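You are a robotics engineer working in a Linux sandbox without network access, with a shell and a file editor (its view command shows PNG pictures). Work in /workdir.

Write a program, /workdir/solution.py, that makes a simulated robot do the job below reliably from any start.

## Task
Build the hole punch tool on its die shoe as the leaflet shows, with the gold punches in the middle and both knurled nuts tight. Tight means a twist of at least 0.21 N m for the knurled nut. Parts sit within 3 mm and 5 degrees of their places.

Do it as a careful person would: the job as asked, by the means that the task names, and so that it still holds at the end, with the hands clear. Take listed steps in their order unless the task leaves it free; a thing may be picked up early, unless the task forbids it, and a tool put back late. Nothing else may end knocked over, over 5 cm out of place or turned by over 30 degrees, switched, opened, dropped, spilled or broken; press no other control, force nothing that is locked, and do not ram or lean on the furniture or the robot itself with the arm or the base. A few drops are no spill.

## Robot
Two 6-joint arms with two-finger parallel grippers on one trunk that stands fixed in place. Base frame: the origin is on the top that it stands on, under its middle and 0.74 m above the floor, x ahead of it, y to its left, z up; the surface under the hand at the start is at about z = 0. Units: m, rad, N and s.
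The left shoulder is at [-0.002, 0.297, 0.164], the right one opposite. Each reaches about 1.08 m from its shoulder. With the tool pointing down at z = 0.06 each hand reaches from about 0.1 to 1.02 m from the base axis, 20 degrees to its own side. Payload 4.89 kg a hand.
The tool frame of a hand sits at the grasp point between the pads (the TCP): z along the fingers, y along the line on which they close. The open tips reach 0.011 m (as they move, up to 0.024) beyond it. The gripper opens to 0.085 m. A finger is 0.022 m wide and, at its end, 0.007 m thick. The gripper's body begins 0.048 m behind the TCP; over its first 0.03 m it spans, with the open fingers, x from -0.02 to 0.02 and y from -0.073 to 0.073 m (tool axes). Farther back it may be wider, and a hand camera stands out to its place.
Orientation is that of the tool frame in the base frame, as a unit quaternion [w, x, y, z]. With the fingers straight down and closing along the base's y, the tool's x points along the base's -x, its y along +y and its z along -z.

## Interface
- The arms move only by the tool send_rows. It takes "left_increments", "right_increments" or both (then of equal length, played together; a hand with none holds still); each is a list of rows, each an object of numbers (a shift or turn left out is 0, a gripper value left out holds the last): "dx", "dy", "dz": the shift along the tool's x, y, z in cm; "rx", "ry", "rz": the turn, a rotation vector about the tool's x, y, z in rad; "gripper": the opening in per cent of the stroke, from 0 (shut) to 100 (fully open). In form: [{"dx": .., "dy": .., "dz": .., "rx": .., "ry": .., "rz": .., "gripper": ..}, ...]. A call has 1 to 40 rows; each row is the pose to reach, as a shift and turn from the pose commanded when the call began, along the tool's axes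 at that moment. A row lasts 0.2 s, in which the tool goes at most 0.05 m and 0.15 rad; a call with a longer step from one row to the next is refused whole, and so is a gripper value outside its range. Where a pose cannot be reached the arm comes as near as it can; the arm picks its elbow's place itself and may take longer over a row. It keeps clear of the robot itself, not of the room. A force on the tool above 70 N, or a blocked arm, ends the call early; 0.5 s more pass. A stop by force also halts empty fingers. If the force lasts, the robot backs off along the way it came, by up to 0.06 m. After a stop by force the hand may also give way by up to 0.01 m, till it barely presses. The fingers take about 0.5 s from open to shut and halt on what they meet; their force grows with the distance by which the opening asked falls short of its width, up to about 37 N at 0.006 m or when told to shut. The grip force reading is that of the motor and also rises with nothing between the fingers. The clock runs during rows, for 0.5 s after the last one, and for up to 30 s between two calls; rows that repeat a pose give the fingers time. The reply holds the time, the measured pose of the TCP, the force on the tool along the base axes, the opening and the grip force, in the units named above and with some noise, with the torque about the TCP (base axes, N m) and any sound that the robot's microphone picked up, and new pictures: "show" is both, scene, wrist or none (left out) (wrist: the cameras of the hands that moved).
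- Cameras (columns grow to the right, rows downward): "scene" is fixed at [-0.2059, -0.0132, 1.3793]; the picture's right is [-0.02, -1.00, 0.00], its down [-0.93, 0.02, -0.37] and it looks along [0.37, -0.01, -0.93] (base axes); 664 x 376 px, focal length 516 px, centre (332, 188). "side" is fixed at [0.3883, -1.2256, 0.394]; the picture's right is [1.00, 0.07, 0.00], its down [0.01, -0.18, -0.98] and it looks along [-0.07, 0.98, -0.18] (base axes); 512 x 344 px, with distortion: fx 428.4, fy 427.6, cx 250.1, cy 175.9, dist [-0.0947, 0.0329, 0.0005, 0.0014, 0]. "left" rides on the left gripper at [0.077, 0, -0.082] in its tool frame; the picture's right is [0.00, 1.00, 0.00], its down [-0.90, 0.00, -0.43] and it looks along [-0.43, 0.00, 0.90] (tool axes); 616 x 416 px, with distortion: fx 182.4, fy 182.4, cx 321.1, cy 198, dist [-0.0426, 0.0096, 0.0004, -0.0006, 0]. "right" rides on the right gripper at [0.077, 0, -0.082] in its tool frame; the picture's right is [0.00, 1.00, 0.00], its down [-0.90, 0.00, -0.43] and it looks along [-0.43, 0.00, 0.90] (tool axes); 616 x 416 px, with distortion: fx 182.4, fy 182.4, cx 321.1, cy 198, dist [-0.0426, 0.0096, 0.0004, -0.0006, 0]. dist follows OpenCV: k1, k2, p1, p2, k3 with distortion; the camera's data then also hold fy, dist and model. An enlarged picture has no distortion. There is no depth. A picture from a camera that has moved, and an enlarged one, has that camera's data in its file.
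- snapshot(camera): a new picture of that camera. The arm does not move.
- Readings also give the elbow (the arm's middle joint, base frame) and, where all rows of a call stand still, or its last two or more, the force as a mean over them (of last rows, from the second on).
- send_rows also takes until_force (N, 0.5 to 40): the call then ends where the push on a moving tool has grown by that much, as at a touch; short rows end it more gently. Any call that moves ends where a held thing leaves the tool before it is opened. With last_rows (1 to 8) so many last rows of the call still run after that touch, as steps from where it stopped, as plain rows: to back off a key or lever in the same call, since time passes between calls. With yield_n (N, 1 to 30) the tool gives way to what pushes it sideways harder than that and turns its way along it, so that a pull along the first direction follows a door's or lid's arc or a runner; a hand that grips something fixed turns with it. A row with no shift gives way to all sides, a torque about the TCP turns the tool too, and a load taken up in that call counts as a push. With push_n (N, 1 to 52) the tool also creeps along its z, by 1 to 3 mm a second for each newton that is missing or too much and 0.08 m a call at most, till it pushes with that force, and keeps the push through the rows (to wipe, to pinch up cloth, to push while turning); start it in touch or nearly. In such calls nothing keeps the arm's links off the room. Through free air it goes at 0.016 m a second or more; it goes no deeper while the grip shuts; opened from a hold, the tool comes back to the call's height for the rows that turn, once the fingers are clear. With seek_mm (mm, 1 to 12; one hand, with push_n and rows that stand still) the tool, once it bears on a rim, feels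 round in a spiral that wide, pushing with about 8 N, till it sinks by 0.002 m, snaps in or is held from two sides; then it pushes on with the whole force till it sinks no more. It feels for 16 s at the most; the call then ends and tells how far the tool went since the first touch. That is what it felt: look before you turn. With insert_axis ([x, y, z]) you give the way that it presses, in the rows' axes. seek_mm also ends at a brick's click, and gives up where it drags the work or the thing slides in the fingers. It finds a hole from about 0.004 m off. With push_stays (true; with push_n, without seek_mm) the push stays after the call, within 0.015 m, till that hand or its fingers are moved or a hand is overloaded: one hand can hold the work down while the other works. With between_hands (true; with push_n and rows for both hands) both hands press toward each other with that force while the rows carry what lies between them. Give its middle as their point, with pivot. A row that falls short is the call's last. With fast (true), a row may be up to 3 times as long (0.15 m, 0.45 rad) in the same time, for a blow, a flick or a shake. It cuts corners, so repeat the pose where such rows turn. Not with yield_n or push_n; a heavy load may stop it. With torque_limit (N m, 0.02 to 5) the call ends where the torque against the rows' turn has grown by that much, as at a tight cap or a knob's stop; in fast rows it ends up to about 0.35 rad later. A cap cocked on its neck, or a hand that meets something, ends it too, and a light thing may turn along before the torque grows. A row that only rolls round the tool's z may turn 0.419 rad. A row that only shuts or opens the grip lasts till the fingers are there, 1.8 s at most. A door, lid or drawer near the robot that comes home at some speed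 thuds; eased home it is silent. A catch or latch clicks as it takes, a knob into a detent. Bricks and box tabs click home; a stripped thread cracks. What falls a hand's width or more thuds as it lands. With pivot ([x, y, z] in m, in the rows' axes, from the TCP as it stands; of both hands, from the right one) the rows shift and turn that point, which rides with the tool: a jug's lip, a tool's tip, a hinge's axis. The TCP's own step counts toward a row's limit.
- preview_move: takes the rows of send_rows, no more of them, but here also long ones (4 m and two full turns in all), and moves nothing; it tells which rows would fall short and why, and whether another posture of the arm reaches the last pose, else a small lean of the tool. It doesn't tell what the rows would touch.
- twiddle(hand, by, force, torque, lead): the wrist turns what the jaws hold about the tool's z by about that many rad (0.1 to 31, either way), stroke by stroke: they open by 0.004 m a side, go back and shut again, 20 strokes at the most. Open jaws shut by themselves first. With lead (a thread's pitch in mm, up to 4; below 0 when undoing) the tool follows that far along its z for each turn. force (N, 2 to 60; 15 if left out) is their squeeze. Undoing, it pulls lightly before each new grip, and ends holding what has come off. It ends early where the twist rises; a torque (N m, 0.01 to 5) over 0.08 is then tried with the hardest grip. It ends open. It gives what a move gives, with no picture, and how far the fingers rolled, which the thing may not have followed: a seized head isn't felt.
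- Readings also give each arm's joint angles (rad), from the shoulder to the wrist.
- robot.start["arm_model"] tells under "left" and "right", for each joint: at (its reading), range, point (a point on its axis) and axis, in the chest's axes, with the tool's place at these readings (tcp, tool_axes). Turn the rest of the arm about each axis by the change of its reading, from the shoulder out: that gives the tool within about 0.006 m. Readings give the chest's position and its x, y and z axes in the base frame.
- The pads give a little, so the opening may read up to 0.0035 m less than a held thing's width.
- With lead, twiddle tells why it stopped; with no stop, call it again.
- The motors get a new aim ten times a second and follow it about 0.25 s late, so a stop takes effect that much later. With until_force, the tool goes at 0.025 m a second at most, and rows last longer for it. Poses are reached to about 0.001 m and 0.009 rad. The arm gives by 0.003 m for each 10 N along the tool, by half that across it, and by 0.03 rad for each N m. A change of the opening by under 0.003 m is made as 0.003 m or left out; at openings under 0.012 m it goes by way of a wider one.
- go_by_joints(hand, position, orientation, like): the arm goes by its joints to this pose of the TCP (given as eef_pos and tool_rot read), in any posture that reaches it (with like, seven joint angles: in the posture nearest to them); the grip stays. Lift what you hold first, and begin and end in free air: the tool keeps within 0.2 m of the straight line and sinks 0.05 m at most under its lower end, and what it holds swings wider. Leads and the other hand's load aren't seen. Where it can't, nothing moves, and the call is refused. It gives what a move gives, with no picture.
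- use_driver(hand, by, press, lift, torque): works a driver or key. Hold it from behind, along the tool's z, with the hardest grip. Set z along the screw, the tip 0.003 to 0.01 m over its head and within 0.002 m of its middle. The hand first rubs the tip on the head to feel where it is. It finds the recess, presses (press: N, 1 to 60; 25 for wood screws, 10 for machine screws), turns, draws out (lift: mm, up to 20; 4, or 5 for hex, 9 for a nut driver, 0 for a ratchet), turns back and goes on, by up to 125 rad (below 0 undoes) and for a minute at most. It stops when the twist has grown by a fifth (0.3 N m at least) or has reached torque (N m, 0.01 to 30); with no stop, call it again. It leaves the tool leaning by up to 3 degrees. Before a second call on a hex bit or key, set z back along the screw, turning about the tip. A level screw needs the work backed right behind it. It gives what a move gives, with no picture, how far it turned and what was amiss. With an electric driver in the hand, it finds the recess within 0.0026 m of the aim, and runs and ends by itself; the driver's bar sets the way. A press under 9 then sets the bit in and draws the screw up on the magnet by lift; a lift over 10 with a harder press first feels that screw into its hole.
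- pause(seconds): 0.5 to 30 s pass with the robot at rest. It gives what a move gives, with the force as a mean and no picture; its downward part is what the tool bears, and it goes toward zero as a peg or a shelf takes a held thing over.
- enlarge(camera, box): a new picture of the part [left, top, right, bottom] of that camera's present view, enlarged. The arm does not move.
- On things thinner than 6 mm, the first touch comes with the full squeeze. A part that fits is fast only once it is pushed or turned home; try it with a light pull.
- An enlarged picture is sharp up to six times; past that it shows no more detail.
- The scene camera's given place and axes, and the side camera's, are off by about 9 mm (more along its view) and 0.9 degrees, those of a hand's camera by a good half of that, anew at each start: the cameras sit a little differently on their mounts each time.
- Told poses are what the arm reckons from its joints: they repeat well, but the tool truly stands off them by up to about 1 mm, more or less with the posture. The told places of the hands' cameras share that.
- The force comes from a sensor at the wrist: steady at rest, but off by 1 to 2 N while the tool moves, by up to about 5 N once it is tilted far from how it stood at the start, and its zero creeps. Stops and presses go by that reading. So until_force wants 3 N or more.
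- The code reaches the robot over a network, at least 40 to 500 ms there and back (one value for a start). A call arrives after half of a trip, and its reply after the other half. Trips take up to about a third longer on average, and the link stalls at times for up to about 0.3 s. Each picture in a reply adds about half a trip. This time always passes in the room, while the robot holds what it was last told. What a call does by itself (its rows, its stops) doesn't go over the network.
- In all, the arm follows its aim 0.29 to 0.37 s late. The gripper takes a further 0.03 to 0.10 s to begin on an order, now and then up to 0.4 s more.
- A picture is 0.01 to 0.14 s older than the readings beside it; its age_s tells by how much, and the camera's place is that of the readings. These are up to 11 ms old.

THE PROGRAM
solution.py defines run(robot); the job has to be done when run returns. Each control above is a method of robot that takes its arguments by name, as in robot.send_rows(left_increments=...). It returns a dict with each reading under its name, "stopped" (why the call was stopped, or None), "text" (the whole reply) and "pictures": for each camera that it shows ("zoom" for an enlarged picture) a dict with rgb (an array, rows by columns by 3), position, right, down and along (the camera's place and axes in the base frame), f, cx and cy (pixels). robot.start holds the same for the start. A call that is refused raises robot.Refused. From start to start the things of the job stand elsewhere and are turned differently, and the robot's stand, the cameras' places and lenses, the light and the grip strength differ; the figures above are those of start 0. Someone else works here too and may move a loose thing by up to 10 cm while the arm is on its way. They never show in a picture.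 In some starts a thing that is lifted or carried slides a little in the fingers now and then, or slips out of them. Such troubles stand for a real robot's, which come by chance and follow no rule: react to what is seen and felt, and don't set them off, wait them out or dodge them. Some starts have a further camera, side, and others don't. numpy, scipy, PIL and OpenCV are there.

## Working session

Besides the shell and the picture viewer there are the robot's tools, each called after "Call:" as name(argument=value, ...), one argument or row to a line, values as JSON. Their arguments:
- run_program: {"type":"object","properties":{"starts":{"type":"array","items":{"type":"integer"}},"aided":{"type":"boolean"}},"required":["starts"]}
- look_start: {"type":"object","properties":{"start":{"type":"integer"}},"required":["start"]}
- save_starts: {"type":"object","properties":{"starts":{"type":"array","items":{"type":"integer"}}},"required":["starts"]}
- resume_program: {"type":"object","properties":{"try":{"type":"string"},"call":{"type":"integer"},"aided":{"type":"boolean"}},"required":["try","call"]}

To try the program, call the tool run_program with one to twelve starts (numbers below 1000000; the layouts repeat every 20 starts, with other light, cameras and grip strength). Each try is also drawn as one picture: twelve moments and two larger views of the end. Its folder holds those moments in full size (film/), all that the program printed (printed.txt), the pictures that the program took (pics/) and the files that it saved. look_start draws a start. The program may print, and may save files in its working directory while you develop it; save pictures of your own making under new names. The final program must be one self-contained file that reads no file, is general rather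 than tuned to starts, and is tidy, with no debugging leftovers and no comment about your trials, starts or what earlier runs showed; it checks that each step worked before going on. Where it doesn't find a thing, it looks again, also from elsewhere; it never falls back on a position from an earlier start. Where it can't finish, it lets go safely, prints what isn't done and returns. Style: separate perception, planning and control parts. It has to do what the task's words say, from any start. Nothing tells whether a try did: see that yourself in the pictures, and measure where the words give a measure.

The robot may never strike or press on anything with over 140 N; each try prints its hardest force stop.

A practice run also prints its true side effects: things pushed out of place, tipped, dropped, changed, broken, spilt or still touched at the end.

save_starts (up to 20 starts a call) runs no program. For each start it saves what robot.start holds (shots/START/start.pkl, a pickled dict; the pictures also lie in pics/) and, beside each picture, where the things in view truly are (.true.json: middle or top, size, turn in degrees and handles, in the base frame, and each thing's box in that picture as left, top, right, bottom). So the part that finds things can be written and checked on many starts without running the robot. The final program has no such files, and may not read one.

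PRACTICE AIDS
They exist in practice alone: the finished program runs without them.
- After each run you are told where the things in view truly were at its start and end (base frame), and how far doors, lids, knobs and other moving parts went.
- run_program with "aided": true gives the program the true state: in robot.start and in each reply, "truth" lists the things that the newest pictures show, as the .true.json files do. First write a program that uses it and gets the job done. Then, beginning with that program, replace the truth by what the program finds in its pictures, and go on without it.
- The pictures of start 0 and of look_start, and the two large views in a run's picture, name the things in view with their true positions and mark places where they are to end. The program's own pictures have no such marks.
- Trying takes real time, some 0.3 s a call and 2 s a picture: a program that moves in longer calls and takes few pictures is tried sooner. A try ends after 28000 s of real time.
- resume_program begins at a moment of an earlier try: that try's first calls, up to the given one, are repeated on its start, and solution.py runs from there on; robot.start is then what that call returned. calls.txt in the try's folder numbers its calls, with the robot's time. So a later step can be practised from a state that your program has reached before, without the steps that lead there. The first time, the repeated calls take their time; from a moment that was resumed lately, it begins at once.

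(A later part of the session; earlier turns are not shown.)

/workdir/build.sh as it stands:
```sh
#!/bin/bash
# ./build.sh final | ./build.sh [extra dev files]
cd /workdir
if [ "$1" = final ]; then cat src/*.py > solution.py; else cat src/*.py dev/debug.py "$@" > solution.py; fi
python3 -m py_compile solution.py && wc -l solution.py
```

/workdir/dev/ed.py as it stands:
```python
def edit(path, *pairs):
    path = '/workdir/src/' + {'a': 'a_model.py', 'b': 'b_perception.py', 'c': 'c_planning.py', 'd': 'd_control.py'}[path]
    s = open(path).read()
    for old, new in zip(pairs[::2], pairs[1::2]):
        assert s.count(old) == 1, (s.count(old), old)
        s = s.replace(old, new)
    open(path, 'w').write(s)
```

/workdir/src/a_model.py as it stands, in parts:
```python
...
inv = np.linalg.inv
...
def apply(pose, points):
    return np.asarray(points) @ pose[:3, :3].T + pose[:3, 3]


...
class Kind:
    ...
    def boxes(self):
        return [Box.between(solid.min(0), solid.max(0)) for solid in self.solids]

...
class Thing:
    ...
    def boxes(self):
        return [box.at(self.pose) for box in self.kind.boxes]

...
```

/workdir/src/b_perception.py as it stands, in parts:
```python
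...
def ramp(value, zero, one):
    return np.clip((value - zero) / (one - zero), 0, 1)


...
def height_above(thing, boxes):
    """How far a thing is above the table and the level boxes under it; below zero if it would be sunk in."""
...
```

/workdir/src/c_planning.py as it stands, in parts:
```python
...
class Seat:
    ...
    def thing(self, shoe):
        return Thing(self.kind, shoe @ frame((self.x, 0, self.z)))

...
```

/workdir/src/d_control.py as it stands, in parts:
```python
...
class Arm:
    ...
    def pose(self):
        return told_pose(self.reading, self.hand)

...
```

```bash
cd /workdir; sed -n 300,600p src/d_control.py
```

```text
        arm = self.use(self.arms_for(blob.at_height(0.02))[0])
        room = np.vstack([blob.at_height(z) + CUBE * (0.01 + max(kind.size) / 2) for z in (0.01, 0.07)])
        views = []
        for tool in self.planner(arm).viewpoints(blob.at_height(0.02), arm.mount):
            self.travel(tool, STROKE)
            views.append(arm.look(room))
        blobs = same_blobs(blob, views, kind, self.bench.known(arm))
        thing = solve_pose(blobs, views, kind, self.bench.boxes(arm)) if blobs else None
        return [thing] if thing and thing.quality > 0.38 else []

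    def search(self, view, kind):
        """Examines the blobs in a wide picture till no part of this kind is missing."""
        bench, things = self.bench, []
        for blob in find_blobs(view, kind, bench.known(self.arm))[:4]:
            if sum(thing.quality > 0.58 for thing in things) < bench.missing(kind):
                things += self.examine(blob, kind)
        for thing in sorted(things, key=lambda thing: -thing.quality):
            others = [other for other in bench.loose if other.kind is kind]
            if bench.missing(kind) > 0 and all(norm(thing.middle - other.middle) > 0.008 for other in others):
                bench.loose.append(thing)

    def find_missing(self, needed):
        """Looks for the parts that aren't where they were laid out; for the kind needed now, from all round."""
        bench, arms = self.bench, self.arms_for(self.arm.base)
        for lookouts in itertools.zip_longest(*map(self.lookouts, arms)):
            for arm, lookout in zip(arms, lookouts):
                kinds = [kind for kind in dict.fromkeys(seat.kind for seat in bench.open) if bench.missing(kind) > 0
                         and (kind is needed or lookout is arm.home)]
                if kinds and lookout is not None:
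                    self.use(arm)
                    view = self.overlook(lookout)
                    for kind in kinds:
                        self.search(view, kind)
            if bench.missing(needed) <= 0:
                return

    # ---- handling a part

    def confirm(self, thing):
        """Refines the place of a thing from a close picture; returns how far off it was."""
        arm = self.arm
        seen = refit_flat(arm.look(thing.surroundings(0.015)), thing, self.bench.boxes(arm, thing))
        if seen.quality < 0.35:
            raise Setback("it is not where it was")
        change, off = seen.pose @ inv(thing.pose), norm(seen.middle - thing.middle)
        thing.pose = seen.pose
        return change, off

    def pick(self, thing, grasp):
        """Grips a part and lifts it; the part is looked at again till the last moment."""
        arm = self.arm
        self.failed.append(grasp.tool)
        self.travel(raised(grasp.tool, HOVER), grasp.opening)
        change, off = self.confirm(thing)
        if off > 0.005:
            raise Setback("it has been moved")
        tool = change @ grasp.tool
        arm.settle(raised(tool, HOVER))
        if arm.feel(tool, 6, 0.005):
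            raise Setback("the fingers met something")
        if self.confirm(thing)[1] > 0.003:
            raise Setback("it has been moved")
        arm.grip(0)
        if abs(arm.width - grasp.width + 0.001) > 0.003:
            arm.grip(grasp.opening)
            raise Setback("the fingers did not close on it")
        self.failed.pop()
        self.bench.loose.remove(thing)
        arm.grasp = grasp
        arm.rise(0.045, step=0.015)
        self.check_grasp()

    def check_grasp(self):
        """Measures how the part sits in the fingers, where it may have slid."""
        arm, grasp = self.arm, self.arm.grasp
        view = arm.look(Thing(grasp.kind, arm.pose @ grasp.held).surroundings(0.008))
        thing = Thing(grasp.kind, view.tool @ grasp.held)
        if grasp.kind.round:
            seen = refit([view], thing, [0, 0, 0.005, 0, 0, 0], self.bench.boxes(arm), thing.pose)
        else:
            seen = refit([view], thing, [0.005, 0.001, 0.005, 0.01, 0.1, 0.01], self.bench.boxes(arm), view.tool)
        if seen.quality > 0.4:
            grasp.held = inv(view.tool) @ seen.pose

    def bring(self, place, height):
        """Carries the held part to this height over a place."""
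        arm = self.arm
        self.travel(raised(arm.grasp.tool_for(place), height + 0.006))
        self.check_grasp()
        arm.settle(raised(arm.grasp.tool_for(place), height))

    def let_go(self):
        arm = self.arm
        arm.grip(arm.width + (min(0.012, arm.grasp.opening - arm.grasp.width) if arm.grasp else 0.004))
        arm.rise(HOVER)

    def set_aside(self, place):
        """Sets the held part down on the table."""
        arm, kind = self.arm, self.arm.grasp.kind
        self.bring(place, 0.012)
        arm.feel(raised(arm.grasp.tool_for(place), -0.006), 4)
        self.let_go()
        return Thing(kind, place).on_table

    def shove(self, thing, start, end):
        """Pushes a part along with the shut fingers."""
        arm = self.arm
        self.travel(raised(start, HOVER), 0)
        arm.settle(raised(start, HOVER))
        if arm.feel(start, 6, 0.005):
            raise Setback("the fingers met something")
        self.bench.loose.remove(thing)
        arm.feel(end, 12, 0.005)
        arm.move(shifted(arm.aim, unit(start[:3, 3] - end[:3, 3]) * 0.003))
        arm.rise(HOVER)

    def insert(self, place, depth):
        """Lowers the held part into its place, of which it first meets the guide this much higher."""
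        arm, kind = self.arm, self.arm.grasp.kind
        final, before = arm.grasp.tool_for(place), np.inf
        for _ in range(6):
            arm.feel(at_height(arm.aim, final[2, 3] - 0.004), 6 if kind.round else 10)
            left, sideways = arm.pose[2, 3] - final[2, 3], arm.force * [1, 1, 0]
            entered, progress = left < depth - 0.004, left < before - 0.0005
            if left < 0.0015 or (entered and not progress):
                return
            if progress and norm(sideways) > 1.5:
                arm.move(shifted(arm.aim, unit(sideways) * 0.0007))
            elif not entered and (kind.round or not progress):
                arm.seek()
                if arm.pose[2, 3] - final[2, 3] < 0.0015:
                    return
            before = left
        raise Setback("it does not go in")

    def tighten(self, final):
        """Screws down the nut between the fingers; final is the tool's pose when the nut is home."""
        arm = self.arm
        for torque in NUT_TORQUES:
            left = arm.pose[2, 3] - final[2, 3]
            if left < -0.003:
                break
            if arm.twist(left + 0.001, torque) and arm.pose[2, 3] - final[2, 3] < 0.006:
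                return
        raise Setback("it did not come tight")

    def verify(self, seat):
        """Checks in a picture that the part is on its seat."""
        arm, thing = self.arm, seat.thing(self.arm.shoe)
        seen = refit([arm.look(thing.surroundings(0.015))], thing, [0.0002, 0.0002, 0.005, 0, 0, 0], self.bench.boxes(arm))
        if seen.quality < 0.4 or abs(seen.middle[2] - thing.middle[2]) > 0.0035:
            raise Setback("it is not seen on its seat")
        self.bench.fill(seat)

    def mount(self, place, seat):
        """Brings the held part onto its seat."""
        arm, depth = self.arm, seat.entry - place[2, 3]
        self.bring(place, depth + 0.005)
        if seat.kind is NUT:
            final = arm.grasp.tool_for(place)
            if not arm.feel(raised(final, 0.002), 6):
                raise Setback("it did not meet the stud")
            self.tighten(final)
        else:
            self.insert(place, depth)
        self.let_go()
        self.verify(seat)

    def retighten(self, thing, seat):
        """Goes on with a nut that is on its stud already."""
        arm = self.arm
        grasp = next(self.planner(arm, thing).grasps(thing, 0, 0.02), None)
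        if grasp is None:
            raise Setback("the fingers can't get at it")
        final = grasp.turned_to(seat.thing(arm.shoe).pose, tool_angles(grasp.tool)[0]) @ inv(grasp.held)
        self.travel(at_height(final, grasp.tool[2, 3] + HOVER), grasp.opening)
        arm.settle(at_height(final, grasp.tool[2, 3] + HOVER))
        if arm.feel(at_height(final, grasp.tool[2, 3]), 6, 0.005):
            raise Setback("the fingers met something")
        self.bench.loose.remove(thing)
        self.tighten(final)
        self.let_go()
        self.verify(seat)

    # ---- the job

    def advance(self, seat):
        """Takes one step toward filling a seat, with the part that was found last."""
        bench, kind = self.bench, seat.kind
        if bench.missing(kind) > 0:
            self.find_missing(kind)
        things = [thing for thing in reversed(bench.loose) if thing.kind is kind]
        if not things:
            raise DeadEnd(f"the {seat.label} was not found")
        for thing, other in itertools.product(things, bench.open):
            if other.kind is kind and other.holds(thing, self.arm.shoe):
                if kind is NUT:
                    return self.retighten(thing, other)
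                bench.loose.remove(thing)
                return bench.fill(other)
        for thing in things:
            for arm in self.arms_for(thing.middle):
                move = self.planner(self.use(arm), thing).move(thing, seat, arm.shoe)
                if move:
                    self.pick(thing, move.grasp)
                    if move.seat:
                        return self.mount(move.place, seat)
                    aside = self.set_aside(move.place)
                    return bench.loose.append(aside) if aside.tilt < 0.1 else None
        for thing in things:
            for arm in self.arms_for(thing.middle):
                push = self.planner(self.use(arm), thing).shove(thing, seat, arm.shoe)
                if push:
                    return self.shove(thing, *push)
        raise Setback("the fingers can't get at it")

    def free_hand(self):
        """Puts down what the working arm holds and takes the hand up."""
        arm = self.arm
        if arm.grasp:
            arm.feel(raised(arm.aim, 0.05), 15, 0.005)
            place = self.planner(arm).put_aside(arm.grasp)
            if place is not None:
                self.set_aside(place)
                return
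            arm.feel(at_height(arm.aim, 0), 4, 0.005)
        self.let_go()

    def recover(self, kind):
        for _ in range(3):
            try:
                self.free_hand()
                self.take_stock(kind)
                return
            except Setback as setback:
                print(f"While recovering: {setback}")
                if not self.arm.grasp:
                    self.arm.unwind()

    def prepare(self):
        for arm in self.arms:
            arm.move(at_height(arm.aim, max(arm.aim[2, 3], arm.home[2, 3])), arm.home, opening=STROKE)
            self.bench.leaflet[arm] = find_leaflet(arm.look())
        for arm in self.arms:
            self.measure_shoe(self.use(arm))
            self.take_stock()
        self.begun = True

    def build(self):
        self.prepare()
        steps = Counter()
        while self.bench.open:
            seat = self.bench.open[0]
            steps[seat] += 1
            if steps[seat] > STEPS_PER_SEAT:
                raise DeadEnd(f"the {seat.label} could not be fitted")
            try:
                self.advance(seat)
            except Setback as setback:
                print(f"The {seat.label}: {setback}")
                self.recover(seat.kind)

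    def finish(self):
        if self.arm.grasp:
            self.free_hand()
        self.park()


def run(robot):
    job = Job(robot)
    for part in (job.build, job.finish):
        try:
            part()
        except (Setback, DeadEnd, robot.Refused) as reason:
            print(f"Stopped: {reason}")
    if job.bench.open:
        print("Not done:", ", ".join(seat.label for seat in job.bench.open))
    else:
        print("The hole punch tool is built and both nuts are tight.")
```

```bash
cd /workdir; cat dev/debug.py dev/inject.py dev/stat.py dev/show.py dev/solv.py dev/ed.py dev/sim.py
```

```text
# ---- development only
import pickle, traceback, time as _time
np.set_printoptions(suppress=True, linewidth=200, precision=1)
KEPT, LINES, CTX, JOB = [], [], [], []
INJECT = {}
def note(*a): LINES.append(' '.join(('%.2f' % x if isinstance(x, float) else str(x)) for x in a))
def brief(t): return 'None' if t is None else f'{t.kind.name} {t.middle * 1000} tilt {np.degrees(t.tilt):.0f} yaw {np.degrees(yaw_of(t.pose)):.0f} q {t.quality:.2f}'
def wrap(owner, name, after=None, before=None):
    inner = owner[name] if isinstance(owner, dict) else getattr(owner, name)
    def outer(*a, **k):
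        if before: before(*a, **k)
        CTX.append(name)
        try: r = inner(*a, **k)
        finally: CTX.pop()
        if after: after(r, *a, **k)
        return r
    if isinstance(owner, dict): owner[name] = outer
    else: setattr(owner, name, outer)
def _look(view, arm, points=None):
    view.index = len(KEPT)
    KEPT.append(dict(tag=CTX[-1] if CTX else '', hand=arm.hand, rgb=cv2.imencode('.jpg', view.rgb.astype(np.uint8), [1, 97, cv2.IMWRITE_JPEG_SAMPLING_FACTOR, cv2.IMWRITE_JPEG_SAMPLING_FACTOR_444])[1], f=view.focal, cx=view.centre[0], cy=view.centre[1], tool=view.tool,
                     opening=arm.width, mount=arm.mount, table=arm.table, shoe=arm.shoe, kind=None, poses=[], line=len(LINES),
                     known=[(c, b.pose, b.half) for c, b in JOB[0].bench.known(arm)]))
def _refit(r, views, thing, spread, *a, **k):
    if 'solve_pose' in CTX: return
    if 'find_standing' in CTX:
        KEPT[views[0].index].setdefault('things', []).append((r.kind.name, r.pose, r.quality)); return
    KEPT[views[0].index].update(kind=r.kind.name, poses=[thing.pose, r.pose])
    note('    #%d' % views[0].index, CTX[-1], 'shift', (r.middle - thing.middle) * 1000, 'turn', turn_of(r.pose @ inv(thing.pose)) * 1000, 'q', float(r.quality))
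def _solve(r, blobs, views, kind, boxes):
    for v in views: KEPT[v.index].update(kind=kind.name, poses=[r.pose])
    note('    #%d' % views[0].index, 'solved', len(blobs), 'of', len(views), brief(r))
def _take(arm, r, aim=None):
    if r['stopped'] or r.get('heard'):
        text = str(r['stopped']); text = text[text.find('):') + 2:] if '):' in text else text
        note('      stop', CTX[-1] if CTX else '', text[:48], '|', r.get('heard', ''), np.array(r[arm.hand + '_eef_pos']) * 1000, np.array(r[arm.hand + '_contact_force']), 'w %.1f' % (r[arm.hand + '_width'] * 1000))
def _move(m, planner, thing, *a):
    if 'shove' in CTX: return
    if m is None: return note('  NO MOVE', brief(thing))
    g = m.grasp
    note('  move', brief(thing), '| grasp', np.degrees(tool_angles(g.tool)), 'w %.0f/%.0f' % (g.width * 1000, g.opening * 1000), '| to', 'seat' if m.seat else 'table', Thing(g.kind, m.place).middle * 1000, np.degrees(tool_angles(g.tool_for(m.place))))
G = globals()
wrap(Job, '__init__', lambda r, job, robot: JOB.append(job))
wrap(Arm, 'look', _look)
wrap(Arm, 'take', before=_take)
wrap(Arm, 'twist', lambda r, arm, d, t: note('    twist %.1f' % (d * 1000), t, r, 'rolled', arm.reading.get('fingers rolled'), arm.pose[:3, 3] * 1000))
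wrap(Arm, 'seek', lambda r, arm: note('    seek', arm.pose[:3, 3] * 1000))
wrap(Arm, 'grip', lambda r, arm, o: o == 0 and note('    gripped %.1f' % (arm.width * 1000), arm.force, arm.reading[arm.hand + '_grip_force']))
wrap(Arm, 'feel', lambda r, arm, *a: arm.grasp and JOB[0].place is not None and note('    left', (arm.pose - arm.grasp.tool_for(JOB[0].place))[:3, 3] * 1000, r))
Job.place = None
wrap(Job, 'bring', before=lambda job, place, h: setattr(job, 'place', place))
wrap(G, 'refit', _refit); wrap(G, 'find_standing'); wrap(G, 'solve_pose', _solve)
wrap(G, 'calibrate', lambda r, *a, **k: note('shoe', r[1][:2, 3] * 1000, float(np.degrees(yaw_of(r[1]))), float(r[2])))
wrap(G, 'find_blobs', lambda r, v, kind, known: CTX[-1] == 'search' and note('    #%d' % v.index, 'blobs', kind.name, [(b.at_height(0.01)[:2] * 1000).round().tolist() for b in r]))
wrap(Planner, 'move', _move)
for n in ('confirm', 'check_grasp', 'verify', 'examine', 'overlook', 'search', 'measure_shoe', 'insert'): wrap(Job, n)
wrap(Job, 'take_stock', lambda r, job, *a: [note('  stock', brief(t)) for t in job.bench.loose if t.middle[1] * job.arm.side > -0.03])
wrap(Job, 'advance', before=lambda job, seat: note(seat.label, float(max(a.reading['clock'] for a in job.arms)), 'cpu', _time.process_time()))
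_print = print
def print(*a): note('PRINT', *a); (str(a[0]).startswith(('Not', 'Stop', 'The hole'))) and _print(*a)
_run = run
def run(robot):
    try: _run(robot)
    except Exception: note(traceback.format_exc()); _print(traceback.format_exc()[-150:])
    finally:
        pickle.dump(KEPT, open('kept.pkl', 'wb')); open('notes.txt', 'w').write('\n'.join(LINES) + '\n')
wrap(Planner, 'shove', lambda r, p, *a: note('  SHOVE', None if r is None else (r[0][:3, 3] * 1000, r[1][:3, 3] * 1000, np.degrees(tool_angles(r[0])))))
wrap(Arm, 'unwind', lambda r, arm: note('PRINT unwind', arm.pose[:3, 3] * 1000))

# ---- practice experiment: open the fingers during some carries, to exercise the recovery code
PROB = {'spring': 0.3, 'gold punch': 0.3, 'black punch': 0.3, 'nut': 0.3, 'die plate': 0.15, 'guide plate': 0.15, 'head plate': 0.15}
DONE, RNG = set(), []
_travel = Job.travel
def _travel2(job, goal, opening=None):
    arm = job.arm
    if not RNG: RNG.append(np.random.default_rng(int(arm.robot.start['pictures']['left']['rgb'].astype(int).sum()) + globals().get('SALT', 0)))
    seat = job.bench.open[0] if job.bench.open else None
    if arm.grasp and CTX and CTX[-1] == 'bring' and seat not in DONE:
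        DONE.add(seat)
        u, f = RNG[0].random(2)
        if u < PROB[arm.grasp.kind.name]:
            poses = [arm.aim]
            for w in job.planner(arm).way(arm.aim, goal, arm.body): poses += between(poses[-1], w, 0.035, 0.13)
            poses = poses[1:] + poses[-1:] * 3
            k = int(f * (len(poses) - 3))
            rows = arm.rows(poses[:k + 3]); lst = rows[arm.hand + '_increments']
            for r in lst[k:]: r['gripper'] = min(100.0, 100 * (arm.width + 0.008) / STROKE)
            note('INJ drop', arm.grasp.kind.name, 'at', poses[k][:3, 3] * 1000)
            arm.grasp = None
            arm.take(arm.robot.send_rows(**rows), poses[k + 2]); arm.grip(0)
            raise Setback('dropped on purpose')
    return _travel(job, goal, opening)
Job.travel = _travel2
import re,sys,glob,numpy as np
Q={}
for d in sorted(glob.glob(f'/workdir/runs/{sys.argv[1]}_*'),key=lambda d:int(d.split('start')[1])):
    lab='';out=[];txt=open(d+'/notes.txt').read()
    for l in txt.split('\n'):
        if ' cpu ' in l: lab=l.split(' cpu')[0].rsplit(' ',1)[0]
        m=re.match(r'\s+#(\d+) (\w+) shift \[(.*?)\] turn \[(.*?)\] q (\S+)',l)
        if m:
            v=np.array(m[3].split(),float); q=float(m[5]); k=lab.replace('right ','').replace('left ','')
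            Q.setdefault((m[2],k),[]).append([q,*v])
            if q<0.55 or abs(v).max()>(2.5 if m[2]=='verify' else 2): out.append(f'  {lab} #{m[1]} {m[2]} {v} q {q}')
        if l.startswith('PRINT') and 'is built' not in l or 'solved' in l or 'NO MOVE' in l or 'Error' in l or 'INJ' in l or 'SHOVE' in l: out.append(' '+l.strip()[:130])
        if 'the held thing left' in l: out.append('  slip at '+l[l.index('|'):][:50])
        if '  move' in l and ('table' in l or 'tilt 0 ' not in l): out.append('  '+re.sub(r' +',' ',l[l.index('| grasp'):]))
    print(d.split('/')[-1],'OK' if 'is built' in txt else 'FAILED','grip',(re.findall(r'gripped \S+ \[.*?\] (\S+)',txt) or [0])[0],'seeks',txt.count('    seek'))
    if out and len(sys.argv)<3: print('\n'.join(out))
if len(sys.argv)>2:
    np.set_printoptions(suppress=True,precision=2)
    for k,v in sorted(Q.items()):
        v=np.array(v); print(k,len(v),'q',np.percentile(v[:,0],[0,5,50]),'mean',v[:,1:].mean(0),'sd',v[:,1:].std(0))
from lib import *
def load(run):
    run=glob.glob(f'/workdir/runs/{run}')[0] if not run.startswith('/') else run
    K=pickle.load(open(run+'/kept.pkl','rb'))
    for e in K:
        if e['rgb'].ndim<3: e['rgb']=cv2.imdecode(e['rgb'],1)
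    return K
def view_of(e): return View(dict(rgb=e['rgb'],f=e['f'],cx=e['cx'],cy=e['cy']),e['tool'],e['opening'],e['mount'],e['table'])
def known_of(e): return [(c,Box(p,h)) for c,p,h in e['known']]
def picture(e,i='',edges=True):
    v=view_of(e); ps=[p for p in e['poses'] if p is not None][-1:]
    things=[Thing(KINDS[e['kind']],p) for p in ps] if e['kind'] else []
    things+=[Thing(KINDS[k],p) for k,p,q in e.get('things',[]) if q>0.4]
    im=draw(v,things if edges else [],mask=edges)
    cv2.putText(im,f"{i} {e['tag']} {e['hand']}",(5,20),0,0.6,(0,255,255),2); return im
if __name__=='__main__':
    K=load(sys.argv[1]); sel=sys.argv[2] if len(sys.argv)>2 else ':'
    if sel=='list': print([(i,e['tag'],(e['kind'] or '')[-9:]) for i,e in enumerate(K)]); sys.exit()
    idx=[]
    for s in sel.split(','):
        if ':' in s: a,b=s.split(':'); idx+=list(range(len(K)))[int(a or 0):int(b) if b else None]
        elif s.lstrip('-').isdigit(): idx.append(int(s))
        else: idx+=[i for i,e in enumerate(K) if e['tag']==s]
    n=len(idx); cols=2 if n<=4 else 3 if n<=9 else 4
    mont([picture(K[i],i,len(sys.argv)<4) for i in idx],'/workdir/pics/m.png',cols,{2:0.9,3:0.7,4:0.55}[cols])
from show import *
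import re
ims=[]
for d in sorted(sum((glob.glob(f'/workdir/runs/{p}') for p in sys.argv[1:]),[])):
    K=load(d)
    for l in open(d+'/notes.txt'):
        m=re.match(r'\s+#(\d+) solved (\d) of (\d) (.*?) \[(.*?)\] tilt (\d+).* q (\S+)',l)
        if not m or float(m[7])<0.15: continue
        i=int(m[1]); kind=KINDS[m[4]]; c=np.array(m[5].split(),float)/1000; views=[view_of(e) for e in K[i:i+int(m[3])]]; known=known_of(K[i])
        v=views[0]; eye=np.array([0.33,0.26*np.sign(c[1]),0.42]); b=Blob(type('V',(),dict(eye=eye)),None,unit(c-eye))
        g=same_blobs(b,views,kind,known)
        if not g: print(d[-12:],i,'no group'); continue
        t=solve_pose(g,views,kind,[b for _,b in known]); e=norm(t.middle-c)*1000
        if e>1.5 or abs(np.degrees(t.tilt)-int(m[6]))>5 or abs(t.quality-float(m[7]))>0.1 or t.quality<0.58:
            print(d[-12:],i,kind.name,c*1000,'tilt',m[6],'q',m[7],'->',t.middle*1000,'tilt %.0f q %.2f'%(np.degrees(t.tilt),t.quality)); ims.append(draw(views[0],[t],mask=False))
if ims: mont(ims[:16],'/workdir/pics/m.png',4,0.55)
def edit(path, *pairs):
    path = '/workdir/src/' + {'a': 'a_model.py', 'b': 'b_perception.py', 'c': 'c_planning.py', 'd': 'd_control.py'}[path]
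    s = open(path).read()
    for old, new in zip(pairs[::2], pairs[1::2]):
        assert s.count(old) == 1, (s.count(old), old)
        s = s.replace(old, new)
    open(path, 'w').write(s)
from lib import *
import json
exec(open('/workdir/src/d_control.py').read())
BASES={1:np.array([0.06,0.42,0.164]),-1:np.array([0.06,-0.42,0.164])}
HOMES={s:tool_pose((0.33,s*0.26,0.34)) for s in (1,-1)}
SHOE_POSE=frame((0.33,0.02,0),UP*-np.pi/2)
class A: shoe=SHOE_POSE
def layout(s):
    T={}
    for f in glob.glob(f'/workdir/shots/{s}/pics/*.true.json'):
        for t in json.load(open(f))['things']: T[(t['name'],tuple(t['centre']))]=t
    b=Bench()
    for t in T.values():
        c=np.array(t['centre']); yaw=np.radians(t['yaw'])
        if t['name']=='leaflet':
            d=np.array([np.cos(yaw),np.sin(yaw),0]); n=np.array([-d[1],d[0],0]); m=c*[1,1,0]-n*0.09
            b.leaflet[0]=leaflet_box(np.array([m+d*0.17,m-d*0.17])); continue
        k=KINDS[t['name']]; z=0 if k is BOARD else c[2]-k.height/2
        b.loose.append(Thing(k,frame((*c[:2],z),UP*yaw*(not k.round))))
    return b
def planner(b,side,but=None):
    o=-side; room=[Box(x.pose,x.half+0.02) for x in swept(gripper_boxes(STROKE),[HOMES[o]])+arm_boxes(BASES[o],HOMES[o])]
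    def reaches(ps): return all(0.14<norm(arm_boxes(BASES[side],p)[2].pose[:3,3]-BASES[side])<0.8 for p in ps)
    return Planner(BASES[side],b.boxes(A,but)+room,reaches)
def elbow(side,start,way): return max(abs(arm_boxes(BASES[side],p)[-1].pose[1,3]) for p in through(start,way,0.02,0.1))
def plan(b,thing,seat):
    for side in sorted((1,-1),key=lambda s:-s*thing.middle[1]):
        m=planner(b,side,thing).move(thing,seat,SHOE_POSE)
        if m: return side,m
    for side in sorted((1,-1),key=lambda s:-s*thing.middle[1]):
        m=planner(b,side,thing).shove(thing,seat,SHOE_POSE)
        if m: return side,m
    return 0,None
def chain(b,thing,seat):
    out=[]; ey=0
    for k in range(7):
        side,m=plan(b,thing,seat)
        if m is None: return out+['STUCK'],ey
        b.loose.remove(thing)
        if not isinstance(m,Move):
            d=m[1][:3,3]-m[0][:3,3]; out.append('shove%d'%(norm(d)*1000)); thing=Thing(thing.kind,shifted(thing.pose,d-unit(d)*0.005)); b.loose.append(thing); continue
        p=planner(b,side); g=m.grasp; a=raised(g.tool,HOVER); z=raised(g.tool_for(m.place),0.05)
        ey=max(ey,elbow(side,HOMES[side],p.way(HOMES[side],a,gripper_boxes(g.opening))),elbow(side,a,p.way(a,z,gripper_boxes(g.width)+Thing(g.kind,g.held).boxes)))
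        out.append('%s%.0f>%.0f%s'%('L' if side>0 else 'R',np.degrees(tool_angles(g.tool)[1]),np.degrees(tool_angles(z)[1]),'' if m.seat else '(t%.0f)'%np.degrees(Thing(g.kind,m.place).tilt)))
        if m.seat: return out,ey
        thing=Thing(g.kind,m.place).on_table; b.loose.append(thing)
    return out+['LOOP'],ey
def upto(b,kind):
    while b.open[0].kind is not kind:
        s=b.open[0]; b.fill(s); ts=[t for t in b.loose if t.kind is s.kind]
        if ts: b.loose.remove(ts[0])
if __name__=='__main__':
  if sys.argv[1]=='nat':
    for s in range(20):
        b=layout(s); res=[]; E=0; t0=time.time()
        while b.open:
            seat=b.open[0]; ts=[t for t in b.loose if t.kind is seat.kind]
            if ts:
                o,e=chain(b,ts[0],seat); E=max(E,e)
                if o not in (['L0>0'],['R0>0'],['L-0>-0'],['R-0>-0'],['L-0>0'],['R-0>0'],['L0>-0'],['R0>-0']): res.append((seat.kind.name,o))
            b.fill(seat)
        print(s,'elbow %.3f'%E,'t %.0f'%(time.time()-t0),res)
  else:
    rng=np.random.default_rng(int(sys.argv[2])); 
    for i in range(int(sys.argv[3])):
        s=rng.integers(20); b=layout(s); kind=[SPRING,GOLD_PUNCH,BLACK_PUNCH,NUT,NUT,DIE,GUIDE,HEAD][rng.integers(8)]; upto(b,kind)
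        ts=[t for t in b.loose if t.kind is kind]
        if not ts: continue
        b.loose.remove(ts[0]); tilt=0 if not kind.round else rng.choice([t for t in kind.rests if t<3 or not kind.reversible])
        while True:
            p=[rng.uniform(0.13,0.52),rng.uniform(-0.33,0.2) if kind.round else rng.uniform(-0.05,0.36),0]
            t=Thing(kind,frame(p,UP*rng.uniform(-np.pi,np.pi))@frame(turn=(0,tilt,0))).on_table
            g=gap(t.boxes,b.boxes(A))
            if 0<g<(0.003 if i%2 or len(sys.argv)>4 else 1): break
        b.loose.append(t); t0=time.time(); o,e=chain(b,t,b.open[0])
        print(i,'lay',s,kind.name,(t.middle[:2]*1000).round(),'tilt %.0f gap %.0f'%(np.degrees(tilt),g*1000),' '.join(o),'e %.3f t %.0f'%(e,time.time()-t0),flush=True)
```

```bash
cd /workdir/dev; python3 - <<'E'
from ed import edit
edit('b', '''def settled(thing, boxes):''', '''def buried(thing, boxes):
    """Whether the middle of the piece to grip would lie inside one of the larger boxes."""
    middle = thing.boxes[0].pose[:3, 3]
    return any(box.half[:2].min() > 0.012 and np.all(abs(apply(inv(box.pose), middle)) < box.half) for box in boxes)


def settled(thing, boxes):''',
'''        thing.quality *= ramp(height_above(thing, boxes), -0.008, -0.0015) * ramp(shown, 0.2, 0.45)
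''', '''        possible = ramp(height_above(thing, boxes), -0.008, -0.0015) * (not buried(thing, boxes))
        thing.quality *= possible * ramp(shown, 0.2, 0.45)
''')
E
cd /workdir; ./build.sh dev/inject.py; cd dev; time python3 solv.py '023_start112' | awk '!s[$0]++' | head -30
```

```text
1764 solution.py
023_start112 102 gold punch [ 374.6 -158.3   39.7] tilt 56 q 0.41 -> [ 374.61 -158.32   39.73] tilt 56 q 0.41
023_start112 216 nut [340.1 182.7  17.9] tilt 157 q 0.37 -> [340.59 180.62  14.76] tilt 90 q 0.69
023_start112 219 nut [297.4  22.3  15.7] tilt 98 q 0.46 -> [290.24  24.73   2.73] tilt 45 q 0.00
real	0m21.179s
user	0m20.419s
sys	0m0.276s
```

```bash
cd /workdir; ./build.sh
```

```text
1739 solution.py
```

Call:
run_program(
  starts=[30,32,33,36,40,21,23,24,27],
)

```text
start 30: the program ran to its end; ended at 752 s after 302 calls; force stops 0; side effects: none; picture: runs/024_start30/film.png
truly, at the start (base frame, m): black die plate middle [0.177, 0.264, 0.006], turned -116.0 degrees; silver guide plate middle [0.307, 0.29, 0.006], turned -86.0 degrees; blue head plate middle [0.405, 0.243, 0.005], turned -83.0 degrees; thin black punch middle [0.465, -0.205, 0.024], turned -126.0 degrees; thick gold punch middle [0.422, -0.263, 0.024], turned -126.0 degrees; thick gold punch middle [0.486, -0.176, 0.024], turned -126.0 degrees; thin black punch middle [0.444, -0.234, 0.024], turned -126.0 degrees; red die spring middle [0.227, -0.072, 0.023], turned -72.0 degrees; red die spring middle [0.249, -0.14, 0.023], turned -72.0 degrees; knurled nut middle [0.176, -0.089, 0.017], turned -72.0 degrees; knurled nut middle [0.198, -0.157, 0.017], turned -72.0 degrees; leaflet middle [0.594, 0.108, 0.133], turned -99.0 degrees; punch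 block middle [0.454, -0.219, 0.015], turned -126.0 degrees; parts board middle [0.214, -0.114, 0.011], turned -72.0 degrees
truly, at the end (base frame, m): black die plate middle [0.33, 0.02, 0.026], turned -90.0 degrees; silver guide plate middle [0.33, 0.02, 0.056], turned -90.0 degrees; blue head plate middle [0.33, 0.019, 0.082], turned -90.0 degrees; thin black punch middle [0.33, 0.049, 0.056], turned -127.0 degrees; thick gold punch middle [0.33, 0.029, 0.056], turned -127.0 degrees; thick gold punch middle [0.33, 0.01, 0.056], turned -127.0 degrees; thin black punch middle [0.329, -0.008, 0.056], turned -127.0 degrees; red die spring middle [0.329, -0.041, 0.035], turned -69.0 degrees; red die spring middle [0.33, 0.082, 0.035], turned -69.0 degrees; knurled nut middle [0.33, -0.042, 0.095], turned -93.0 degrees; knurled nut middle [0.33, 0.082, 0.095], turned -95.0 degrees; punch block middle [0.454, -0.219, 0.015], turned -126.0 degrees; parts board middle [0.213, -0.114, 0.011], turned -72.0 degrees; leaflet middle [0.594, 0.108, 0.133], turned -99.0 degrees
The hole punch tool is built and both nuts are tight.

start 32: the program ran to its end; ended at 767 s after 269 calls; force stops 0; side effects: none; picture: runs/024_start32/film.png
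truly, at the start (base frame, m): black die plate middle [0.234, 0.162, 0.006], turned -68.0 degrees; silver guide plate middle [0.336, 0.245, 0.006], turned -78.0 degrees; blue head plate middle [0.435, 0.257, 0.005], turned -78.0 degrees; thin black punch middle [0.401, -0.106, 0.024], turned -117.0 degrees; thick gold punch middle [0.369, -0.17, 0.024], turned -117.0 degrees; thick gold punch middle [0.417, -0.074, 0.024], turned -117.0 degrees; thin black punch middle [0.385, -0.138, 0.024], turned -117.0 degrees; red die spring middle [0.249, -0.156, 0.023], turned -110.0 degrees; red die spring middle [0.224, -0.223, 0.023], turned -110.0 degrees; knurled nut middle [0.199, -0.137, 0.017], turned -110.0 degrees; knurled nut middle [0.174, -0.205, 0.017], turned -110.0 degrees; leaflet middle [0.607, -0.073, 0.133], turned -85.0 degrees; punch block middle [0.393, -0.122, 0.015], turned -117.0 degrees; parts board middle [0.212, -0.18, 0.011], turned -110.0 degrees
truly, at the end (base frame, m): black die plate middle [0.33, 0.02, 0.026], turned -90.0 degrees; silver guide plate middle [0.33, 0.02, 0.056], turned -90.0 degrees; blue head plate middle [0.33, 0.02, 0.082], turned -90.0 degrees; thin black punch middle [0.33, 0.048, 0.056], turned -116.0 degrees; thick gold punch middle [0.33, 0.01, 0.056], turned -116.0 degrees; thick gold punch middle [0.33, 0.029, 0.056], turned -116.0 degrees; thin black punch middle [0.33, -0.009, 0.056], turned -116.0 degrees; red die spring middle [0.33, 0.082, 0.035], turned -111.0 degrees; red die spring middle [0.33, -0.042, 0.035], turned -111.0 degrees; knurled nut middle [0.33, 0.082, 0.095], turned -133.0 degrees; knurled nut middle [0.33, -0.042, 0.095], turned -133.0 degrees; punch block middle [0.393, -0.122, 0.015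], turned -117.0 degrees; parts board middle [0.213, -0.18, 0.011], turned -110.0 degrees; leaflet middle [0.607, -0.073, 0.133], turned -85.0 degrees
The hole punch tool is built and both nuts are tight.

start 33: the program ran to its end; ended at 874 s after 330 calls; force stops 0; side effects: none; picture: runs/024_start33/film.png
truly, at the start (base frame, m): black die plate middle [0.151, 0.194, 0.006], turned -90.0 degrees; silver guide plate middle [0.317, 0.229, 0.006], turned -106.0 degrees; blue head plate middle [0.435, 0.251, 0.005], turned -95.0 degrees; thin black punch middle [0.316, -0.204, 0.024], turned -71.0 degrees; thick gold punch middle [0.339, -0.272, 0.024], turned -71.0 degrees; thick gold punch middle [0.304, -0.17, 0.024], turned -71.0 degrees; thin black punch middle [0.327, -0.238, 0.024], turned -71.0 degrees; red die spring middle [0.212, -0.091, 0.023], turned -118.0 degrees; red die spring middle [0.178, -0.155, 0.023], turned -118.0 degrees; knurled nut middle [0.164, -0.066, 0.017], turned -118.0 degrees; knurled nut middle [0.131, -0.13, 0.017], turned -118.0 degrees; leaflet middle [0.624, -0.059, 0.133], turned -81.0 degrees; punch block middle [0.322, -0.221, 0.015], turned -71.0 degrees
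truly, at the end (base frame, m): black die plate middle [0.33, 0.02, 0.026], turned -90.0 degrees; silver guide plate middle [0.33, 0.019, 0.056], turned -90.0 degrees; blue head plate middle [0.33, 0.02, 0.082], turned -90.0 degrees; thin black punch middle [0.33, -0.009, 0.056], turned -74.0 degrees; thick gold punch middle [0.33, 0.01, 0.056], turned -72.0 degrees; thick gold punch middle [0.33, 0.029, 0.056], turned -71.0 degrees; thin black punch middle [0.33, 0.048, 0.056], turned -71.0 degrees; red die spring middle [0.33, -0.042, 0.035], turned -112.0 degrees; red die spring middle [0.329, 0.083, 0.035], turned -114.0 degrees; knurled nut middle [0.33, -0.042, 0.095], turned -127.0 degrees; knurled nut middle [0.33, 0.082, 0.095], turned -138.0 degrees; punch block middle [0.322, -0.221, 0.015], turned -71.0 degrees; parts board middle [0.172, -0.111, 0.011], turned -118.0 degrees; leaflet middle [0.624, -0.059, 0.133], turned -81.0 degrees
The hole punch tool is built and both nuts are tight.

start 36: the program ran to its end; ended at 858 s after 298 calls; force stops 0; side effects: none; picture: runs/024_start36/film.png
truly, at the start (base frame, m): black die plate middle [0.15, 0.176, 0.006], turned -76.0 degrees; silver guide plate middle [0.338, 0.289, 0.006], turned -82.0 degrees; blue head plate middle [0.514, 0.24, 0.005], turned -102.0 degrees; thin black punch middle [0.348, -0.197, 0.024], turned -115.0 degrees; thick gold punch middle [0.318, -0.263, 0.024], turned -115.0 degrees; thick gold punch middle [0.363, -0.165, 0.024], turned -115.0 degrees; thin black punch middle [0.333, -0.23, 0.024], turned -115.0 degrees; red die spring middle [0.231, -0.17, 0.023], turned -111.0 degrees; red die spring middle [0.205, -0.237, 0.023], turned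 -111.0 degrees; knurled nut middle [0.18, -0.15, 0.017], turned -111.0 degrees; knurled nut middle [0.154, -0.218, 0.017], turned -111.0 degrees; leaflet middle [0.613, -0.091, 0.133], turned -76.0 degrees
truly, at the end (base frame, m): black die plate middle [0.33, 0.02, 0.026], turned -90.0 degrees; silver guide plate middle [0.33, 0.02, 0.056], turned -90.0 degrees; blue head plate middle [0.33, 0.02, 0.082], turned -90.0 degrees; thin black punch middle [0.33, -0.008, 0.056], turned -114.0 degrees; thick gold punch middle [0.33, 0.01, 0.056], turned -114.0 degrees; thick gold punch middle [0.33, 0.029, 0.056], turned -114.0 degrees; thin black punch middle [0.33, 0.048, 0.056], turned -114.0 degrees; red die spring middle [0.329, -0.042, 0.035], turned -112.0 degrees; red die spring middle [0.33, 0.082, 0.035], turned 158.0 degrees; knurled nut middle [0.33, -0.042, 0.095], turned -138.0 degrees; knurled nut middle [0.33, 0.082, 0.095], turned -115.0 degrees; punch block middle [0.341, -0.214, 0.015], turned -115.0 degrees; parts board middle [0.193, -0.194, 0.011], turned -111.0 degrees; leaflet middle [0.613, -0.091, 0.133], turned -76.0 degrees
The hole punch tool is built and both nuts are tight.

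start 40: the program ran to its end; ended at 786 s after 294 calls; force stops 0; side effects: none; picture: runs/024_start40/film.png
truly, at the start (base frame, m): black die plate middle [0.174, 0.135, 0.006], turned -75.0 degrees; silver guide plate middle [0.304, 0.244, 0.006], turned -110.0 degrees; blue head plate middle [0.405, 0.237, 0.005], turned -104.0 degrees; thin black punch middle [0.402, -0.221, 0.024], turned -60.0 degrees; thick gold punch middle [0.439, -0.283, 0.024], turned -60.0 degrees; thick gold punch middle [0.384, -0.19, 0.024], turned -60.0 degrees; thin black punch middle [0.42, -0.252, 0.024], turned -60.0 degrees; red die spring middle [0.244, -0.057, 0.023], turned -61.0 degrees; red die spring middle [0.279, -0.12, 0.023], turned -61.0 degrees; knurled nut middle [0.197, -0.083, 0.017], turned -61.0 degrees; knurled nut middle [0.231, -0.146, 0.017], turned -61.0 degrees; leaflet middle [0.604, 0.099, 0.133], turned -102.0 degrees; punch block middle [0.411, -0.236, 0.015], turned -60.0 degrees
truly, at the end (base frame, m): black die plate middle [0.33, 0.02, 0.026], turned -90.0 degrees; silver guide plate middle [0.33, 0.02, 0.056], turned -90.0 degrees; blue head plate middle [0.33, 0.019, 0.082], turned -90.0 degrees; thin black punch middle [0.33, -0.009, 0.056], turned -59.0 degrees; thick gold punch middle [0.33, 0.01, 0.056], turned -59.0 degrees; thick gold punch middle [0.33, 0.029, 0.056], turned -59.0 degrees; thin black punch middle [0.33, 0.048, 0.056], turned -59.0 degrees; red die spring middle [0.33, -0.042, 0.035], turned -68.0 degrees; red die spring middle [0.33, 0.082, 0.035], turned -69.0 degrees; knurled nut middle [0.33, -0.042, 0.095], turned -80.0 degrees; knurled nut middle [0.33, 0.082, 0.095],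 turned -86.0 degrees; punch block middle [0.411, -0.236, 0.015], turned -60.0 degrees; parts board middle [0.239, -0.101, 0.011], turned -61.0 degrees; leaflet middle [0.604, 0.099, 0.133], turned -102.0 degrees
The hole punch tool is built and both nuts are tight.

start 21: the program ran to its end; ended at 750 s after 341 calls; force stops 0; side effects: none; picture: runs/024_start21/film.png
truly, at the start (base frame, m): black die plate middle [0.215, 0.185, 0.006], turned -106.0 degrees; silver guide plate middle [0.32, 0.259, 0.006], turned -99.0 degrees; blue head plate middle [0.485, 0.267, 0.005], turned -82.0 degrees; thin black punch middle [0.367, -0.164, 0.024], turned -89.0 degrees; thick gold punch middle [0.367, -0.236, 0.024], turned -89.0 degrees; thick gold punch middle [0.366, -0.128, 0.024], turned -89.0 degrees; thin black punch middle [0.367, -0.2, 0.024], turned -89.0 degrees; red die spring middle [0.244, -0.203, 0.023], turned -64.0 degrees; red die spring middle [0.276, -0.267, 0.023], turned -64.0 degrees; knurled nut middle [0.195, -0.227, 0.017], turned -64.0 degrees; knurled nut middle [0.227, -0.291, 0.017], turned -64.0 degrees; leaflet middle [0.586, -0.111, 0.133], turned -91.0 degrees; punch block middle [0.367, -0.182, 0.015], turned -89.0 degrees
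truly, at the end (base frame, m): black die plate middle [0.33, 0.02, 0.026], turned -90.0 degrees; silver guide plate middle [0.33, 0.02, 0.056], turned -90.0 degrees; blue head plate middle [0.33, 0.02, 0.082], turned -90.0 degrees; thin black punch middle [0.33, 0.048, 0.056], turned -90.0 degrees; thick gold punch middle [0.33, 0.01, 0.056], turned -89.0 degrees; thick gold punch middle [0.329, 0.029, 0.056], turned -90.0 degrees; thin black punch middle [0.33, -0.009, 0.056], turned -89.0 degrees; red die spring middle [0.33, -0.042, 0.035], turned -67.0 degrees; red die spring middle [0.33, 0.082, 0.035], turned -158.0 degrees; knurled nut middle [0.33, 0.082, 0.095], turned -82.0 degrees; knurled nut middle [0.33, -0.042, 0.095], turned -69.0 degrees; punch block middle [0.365, -0.183, 0.015], turned -90.0 degrees; parts board middle [0.236, -0.247, 0.011], turned -64.0 degrees; leaflet middle [0.586, -0.111, 0.133], turned -91.0 degrees
The hole punch tool is built and both nuts are tight.

start 23: the program ran to its end; ended at 912 s after 280 calls; force stops 0; side effects: none; picture: runs/024_start23/film.png
truly, at the start (base frame, m): black die plate middle [0.188, 0.223, 0.006], turned -89.0 degrees; silver guide plate middle [0.33, 0.258, 0.006], turned -82.0 degrees; blue head plate middle [0.402, 0.228, 0.005], turned -88.0 degrees; thin black punch middle [0.387, -0.145, 0.024], turned -97.0 degrees; thick gold punch middle [0.378, -0.217, 0.024], turned -97.0 degrees; thick gold punch middle [0.392, -0.11, 0.024], turned -97.0 degrees; thin black punch middle [0.383, -0.181, 0.024], turned -97.0 degrees; red die spring middle [0.227, -0.085, 0.023], turned -56.0 degrees; red die spring middle [0.267, -0.145, 0.023], turned -56.0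 degrees; knurled nut middle [0.183, -0.115, 0.017], turned -56.0 degrees; knurled nut middle [0.223, -0.175, 0.017], turned -56.0 degrees; leaflet middle [0.591, -0.051, 0.133], turned -85.0 degrees; punch block middle [0.385, -0.163, 0.015], turned -97.0 degrees
truly, at the end (base frame, m): black die plate middle [0.33, 0.02, 0.026], turned -90.0 degrees; silver guide plate middle [0.33, 0.02, 0.056], turned -90.0 degrees; blue head plate middle [0.33, 0.02, 0.082], turned -90.0 degrees; thin black punch middle [0.33, 0.048, 0.056], turned -98.0 degrees; thick gold punch middle [0.331, 0.01, 0.056], turned -98.0 degrees; thick gold punch middle [0.33, 0.029, 0.056], turned -98.0 degrees; thin black punch middle [0.33, -0.009, 0.056], turned -98.0 degrees; red die spring middle [0.33, -0.042, 0.035], turned -67.0 degrees; red die spring middle [0.33, 0.082, 0.035], turned -68.0 degrees; knurled nut middle [0.33, -0.042, 0.095], turned -75.0 degrees; knurled nut middle [0.33, 0.082, 0.095], turned -74.0 degrees; punch block middle [0.385, -0.163, 0.015], turned -97.0 degrees; parts board middle [0.225, -0.13, 0.011], turned -56.0 degrees; leaflet middle [0.591, -0.051, 0.133], turned -85.0 degrees
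The hole punch tool is built and both nuts are tight.

start 24: the program ran to its end; ended at 824 s after 367 calls; force stops 0; side effects: none; picture: runs/024_start24/film.png
truly, at the start (base frame, m): black die plate middle [0.199, 0.26, 0.006], turned -112.0 degrees; silver guide plate middle [0.282, 0.281, 0.006], turned -90.0 degrees; blue head plate middle [0.415, 0.193, 0.005], turned -72.0 degrees; thin black punch middle [0.309, -0.229, 0.024], turned -76.0 degrees; thick gold punch middle [0.327, -0.299, 0.024], turned -76.0 degrees; thick gold punch middle [0.3, -0.194, 0.024], turned -76.0 degrees; thin black punch middle [0.318, -0.264, 0.024], turned -76.0 degrees; red die spring middle [0.191, -0.134, 0.023], turned -68.0 degrees; red die spring middle [0.218, -0.201, 0.023], turned -68.0 degrees; knurled nut middle [0.141, -0.154, 0.017], turned -68.0 degrees; knurled nut middle [0.168, -0.221, 0.017], turned -68.0 degrees; leaflet middle [0.602, -0.064, 0.133], turned -95.0 degrees
truly, at the end (base frame, m): black die plate middle [0.33, 0.02, 0.026], turned -90.0 degrees; silver guide plate middle [0.33, 0.02, 0.056], turned -90.0 degrees; blue head plate middle [0.33, 0.02, 0.082], turned -90.0 degrees; thin black punch middle [0.331, 0.048, 0.056], turned -76.0 degrees; thick gold punch middle [0.33, 0.01, 0.056], turned -76.0 degrees; thick gold punch middle [0.33, 0.029, 0.056], turned -76.0 degrees; thin black punch middle [0.33, -0.009, 0.056], turned -76.0 degrees; red die spring middle [0.33, -0.042, 0.035], turned -68.0 degrees; red die spring middle [0.331, 0.081, 0.035], turned -68.0 degrees; knurled nut middle [0.33, 0.082, 0.095], turned -97.0 degrees; knurled nut middle [0.33, -0.042, 0.095], turned -75.0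 degrees; punch block middle [0.313, -0.246, 0.015], turned -76.0 degrees; parts board middle [0.18, -0.177, 0.011], turned -68.0 degrees; leaflet middle [0.602, -0.064, 0.133], turned -95.0 degrees
The hole punch tool is built and both nuts are tight.

start 27: the program ran to its end; ended at 837 s after 306 calls; force stops 0; side effects: none; picture: runs/024_start27/film.png
truly, at the start (base frame, m): black die plate middle [0.22, 0.234, 0.006], turned -98.0 degrees; silver guide plate middle [0.321, 0.26, 0.006], turned -112.0 degrees; blue head plate middle [0.453, 0.28, 0.005], turned -102.0 degrees; thin black punch middle [0.4, -0.231, 0.024], turned -71.0 degrees; thick gold punch middle [0.424, -0.299, 0.024], turned -71.0 degrees; thick gold punch middle [0.388, -0.197, 0.024], turned -71.0 degrees; thin black punch middle [0.412, -0.265, 0.024], turned -71.0 degrees; red die spring middle [0.181, -0.134, 0.023], turned -56.0 degrees; red die spring middle [0.222, -0.193, 0.023], turned -56.0 degrees; knurled nut middle [0.137, -0.164, 0.017], turned -56.0 degrees; knurled nut middle [0.177, -0.224, 0.017], turned -56.0 degrees; leaflet middle [0.617, 0.04, 0.133], turned -94.0 degrees; punch block middle [0.406, -0.248, 0.015], turned -71.0 degrees
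truly, at the end (base frame, m): black die plate middle [0.33, 0.02, 0.026], turned -90.0 degrees; silver guide plate middle [0.33, 0.019, 0.056], turned -90.0 degrees; blue head plate middle [0.33, 0.02, 0.082], turned -90.0 degrees; thin black punch middle [0.33, 0.048, 0.056], turned -71.0 degrees; thick gold punch middle [0.33, 0.029, 0.056], turned -71.0 degrees; thick gold punch middle [0.33, 0.009, 0.056], turned -72.0 degrees; thin black punch middle [0.33, -0.009, 0.056], turned -71.0 degrees; red die spring middle [0.33, -0.042, 0.035], turned -57.0 degrees; red die spring middle [0.33, 0.081, 0.035], turned -57.0 degrees; knurled nut middle [0.33, 0.082, 0.095], turned -72.0 degrees; knurled nut middle [0.33, -0.042, 0.095], turned -65.0 degrees; punch block middle [0.406, -0.248, 0.015], turned -70.0 degrees; parts board middle [0.18, -0.178, 0.011], turned -56.0 degrees; leaflet middle [0.617, 0.04, 0.133], turned -94.0 degrees
The hole punch tool is built and both nuts are tight.
```

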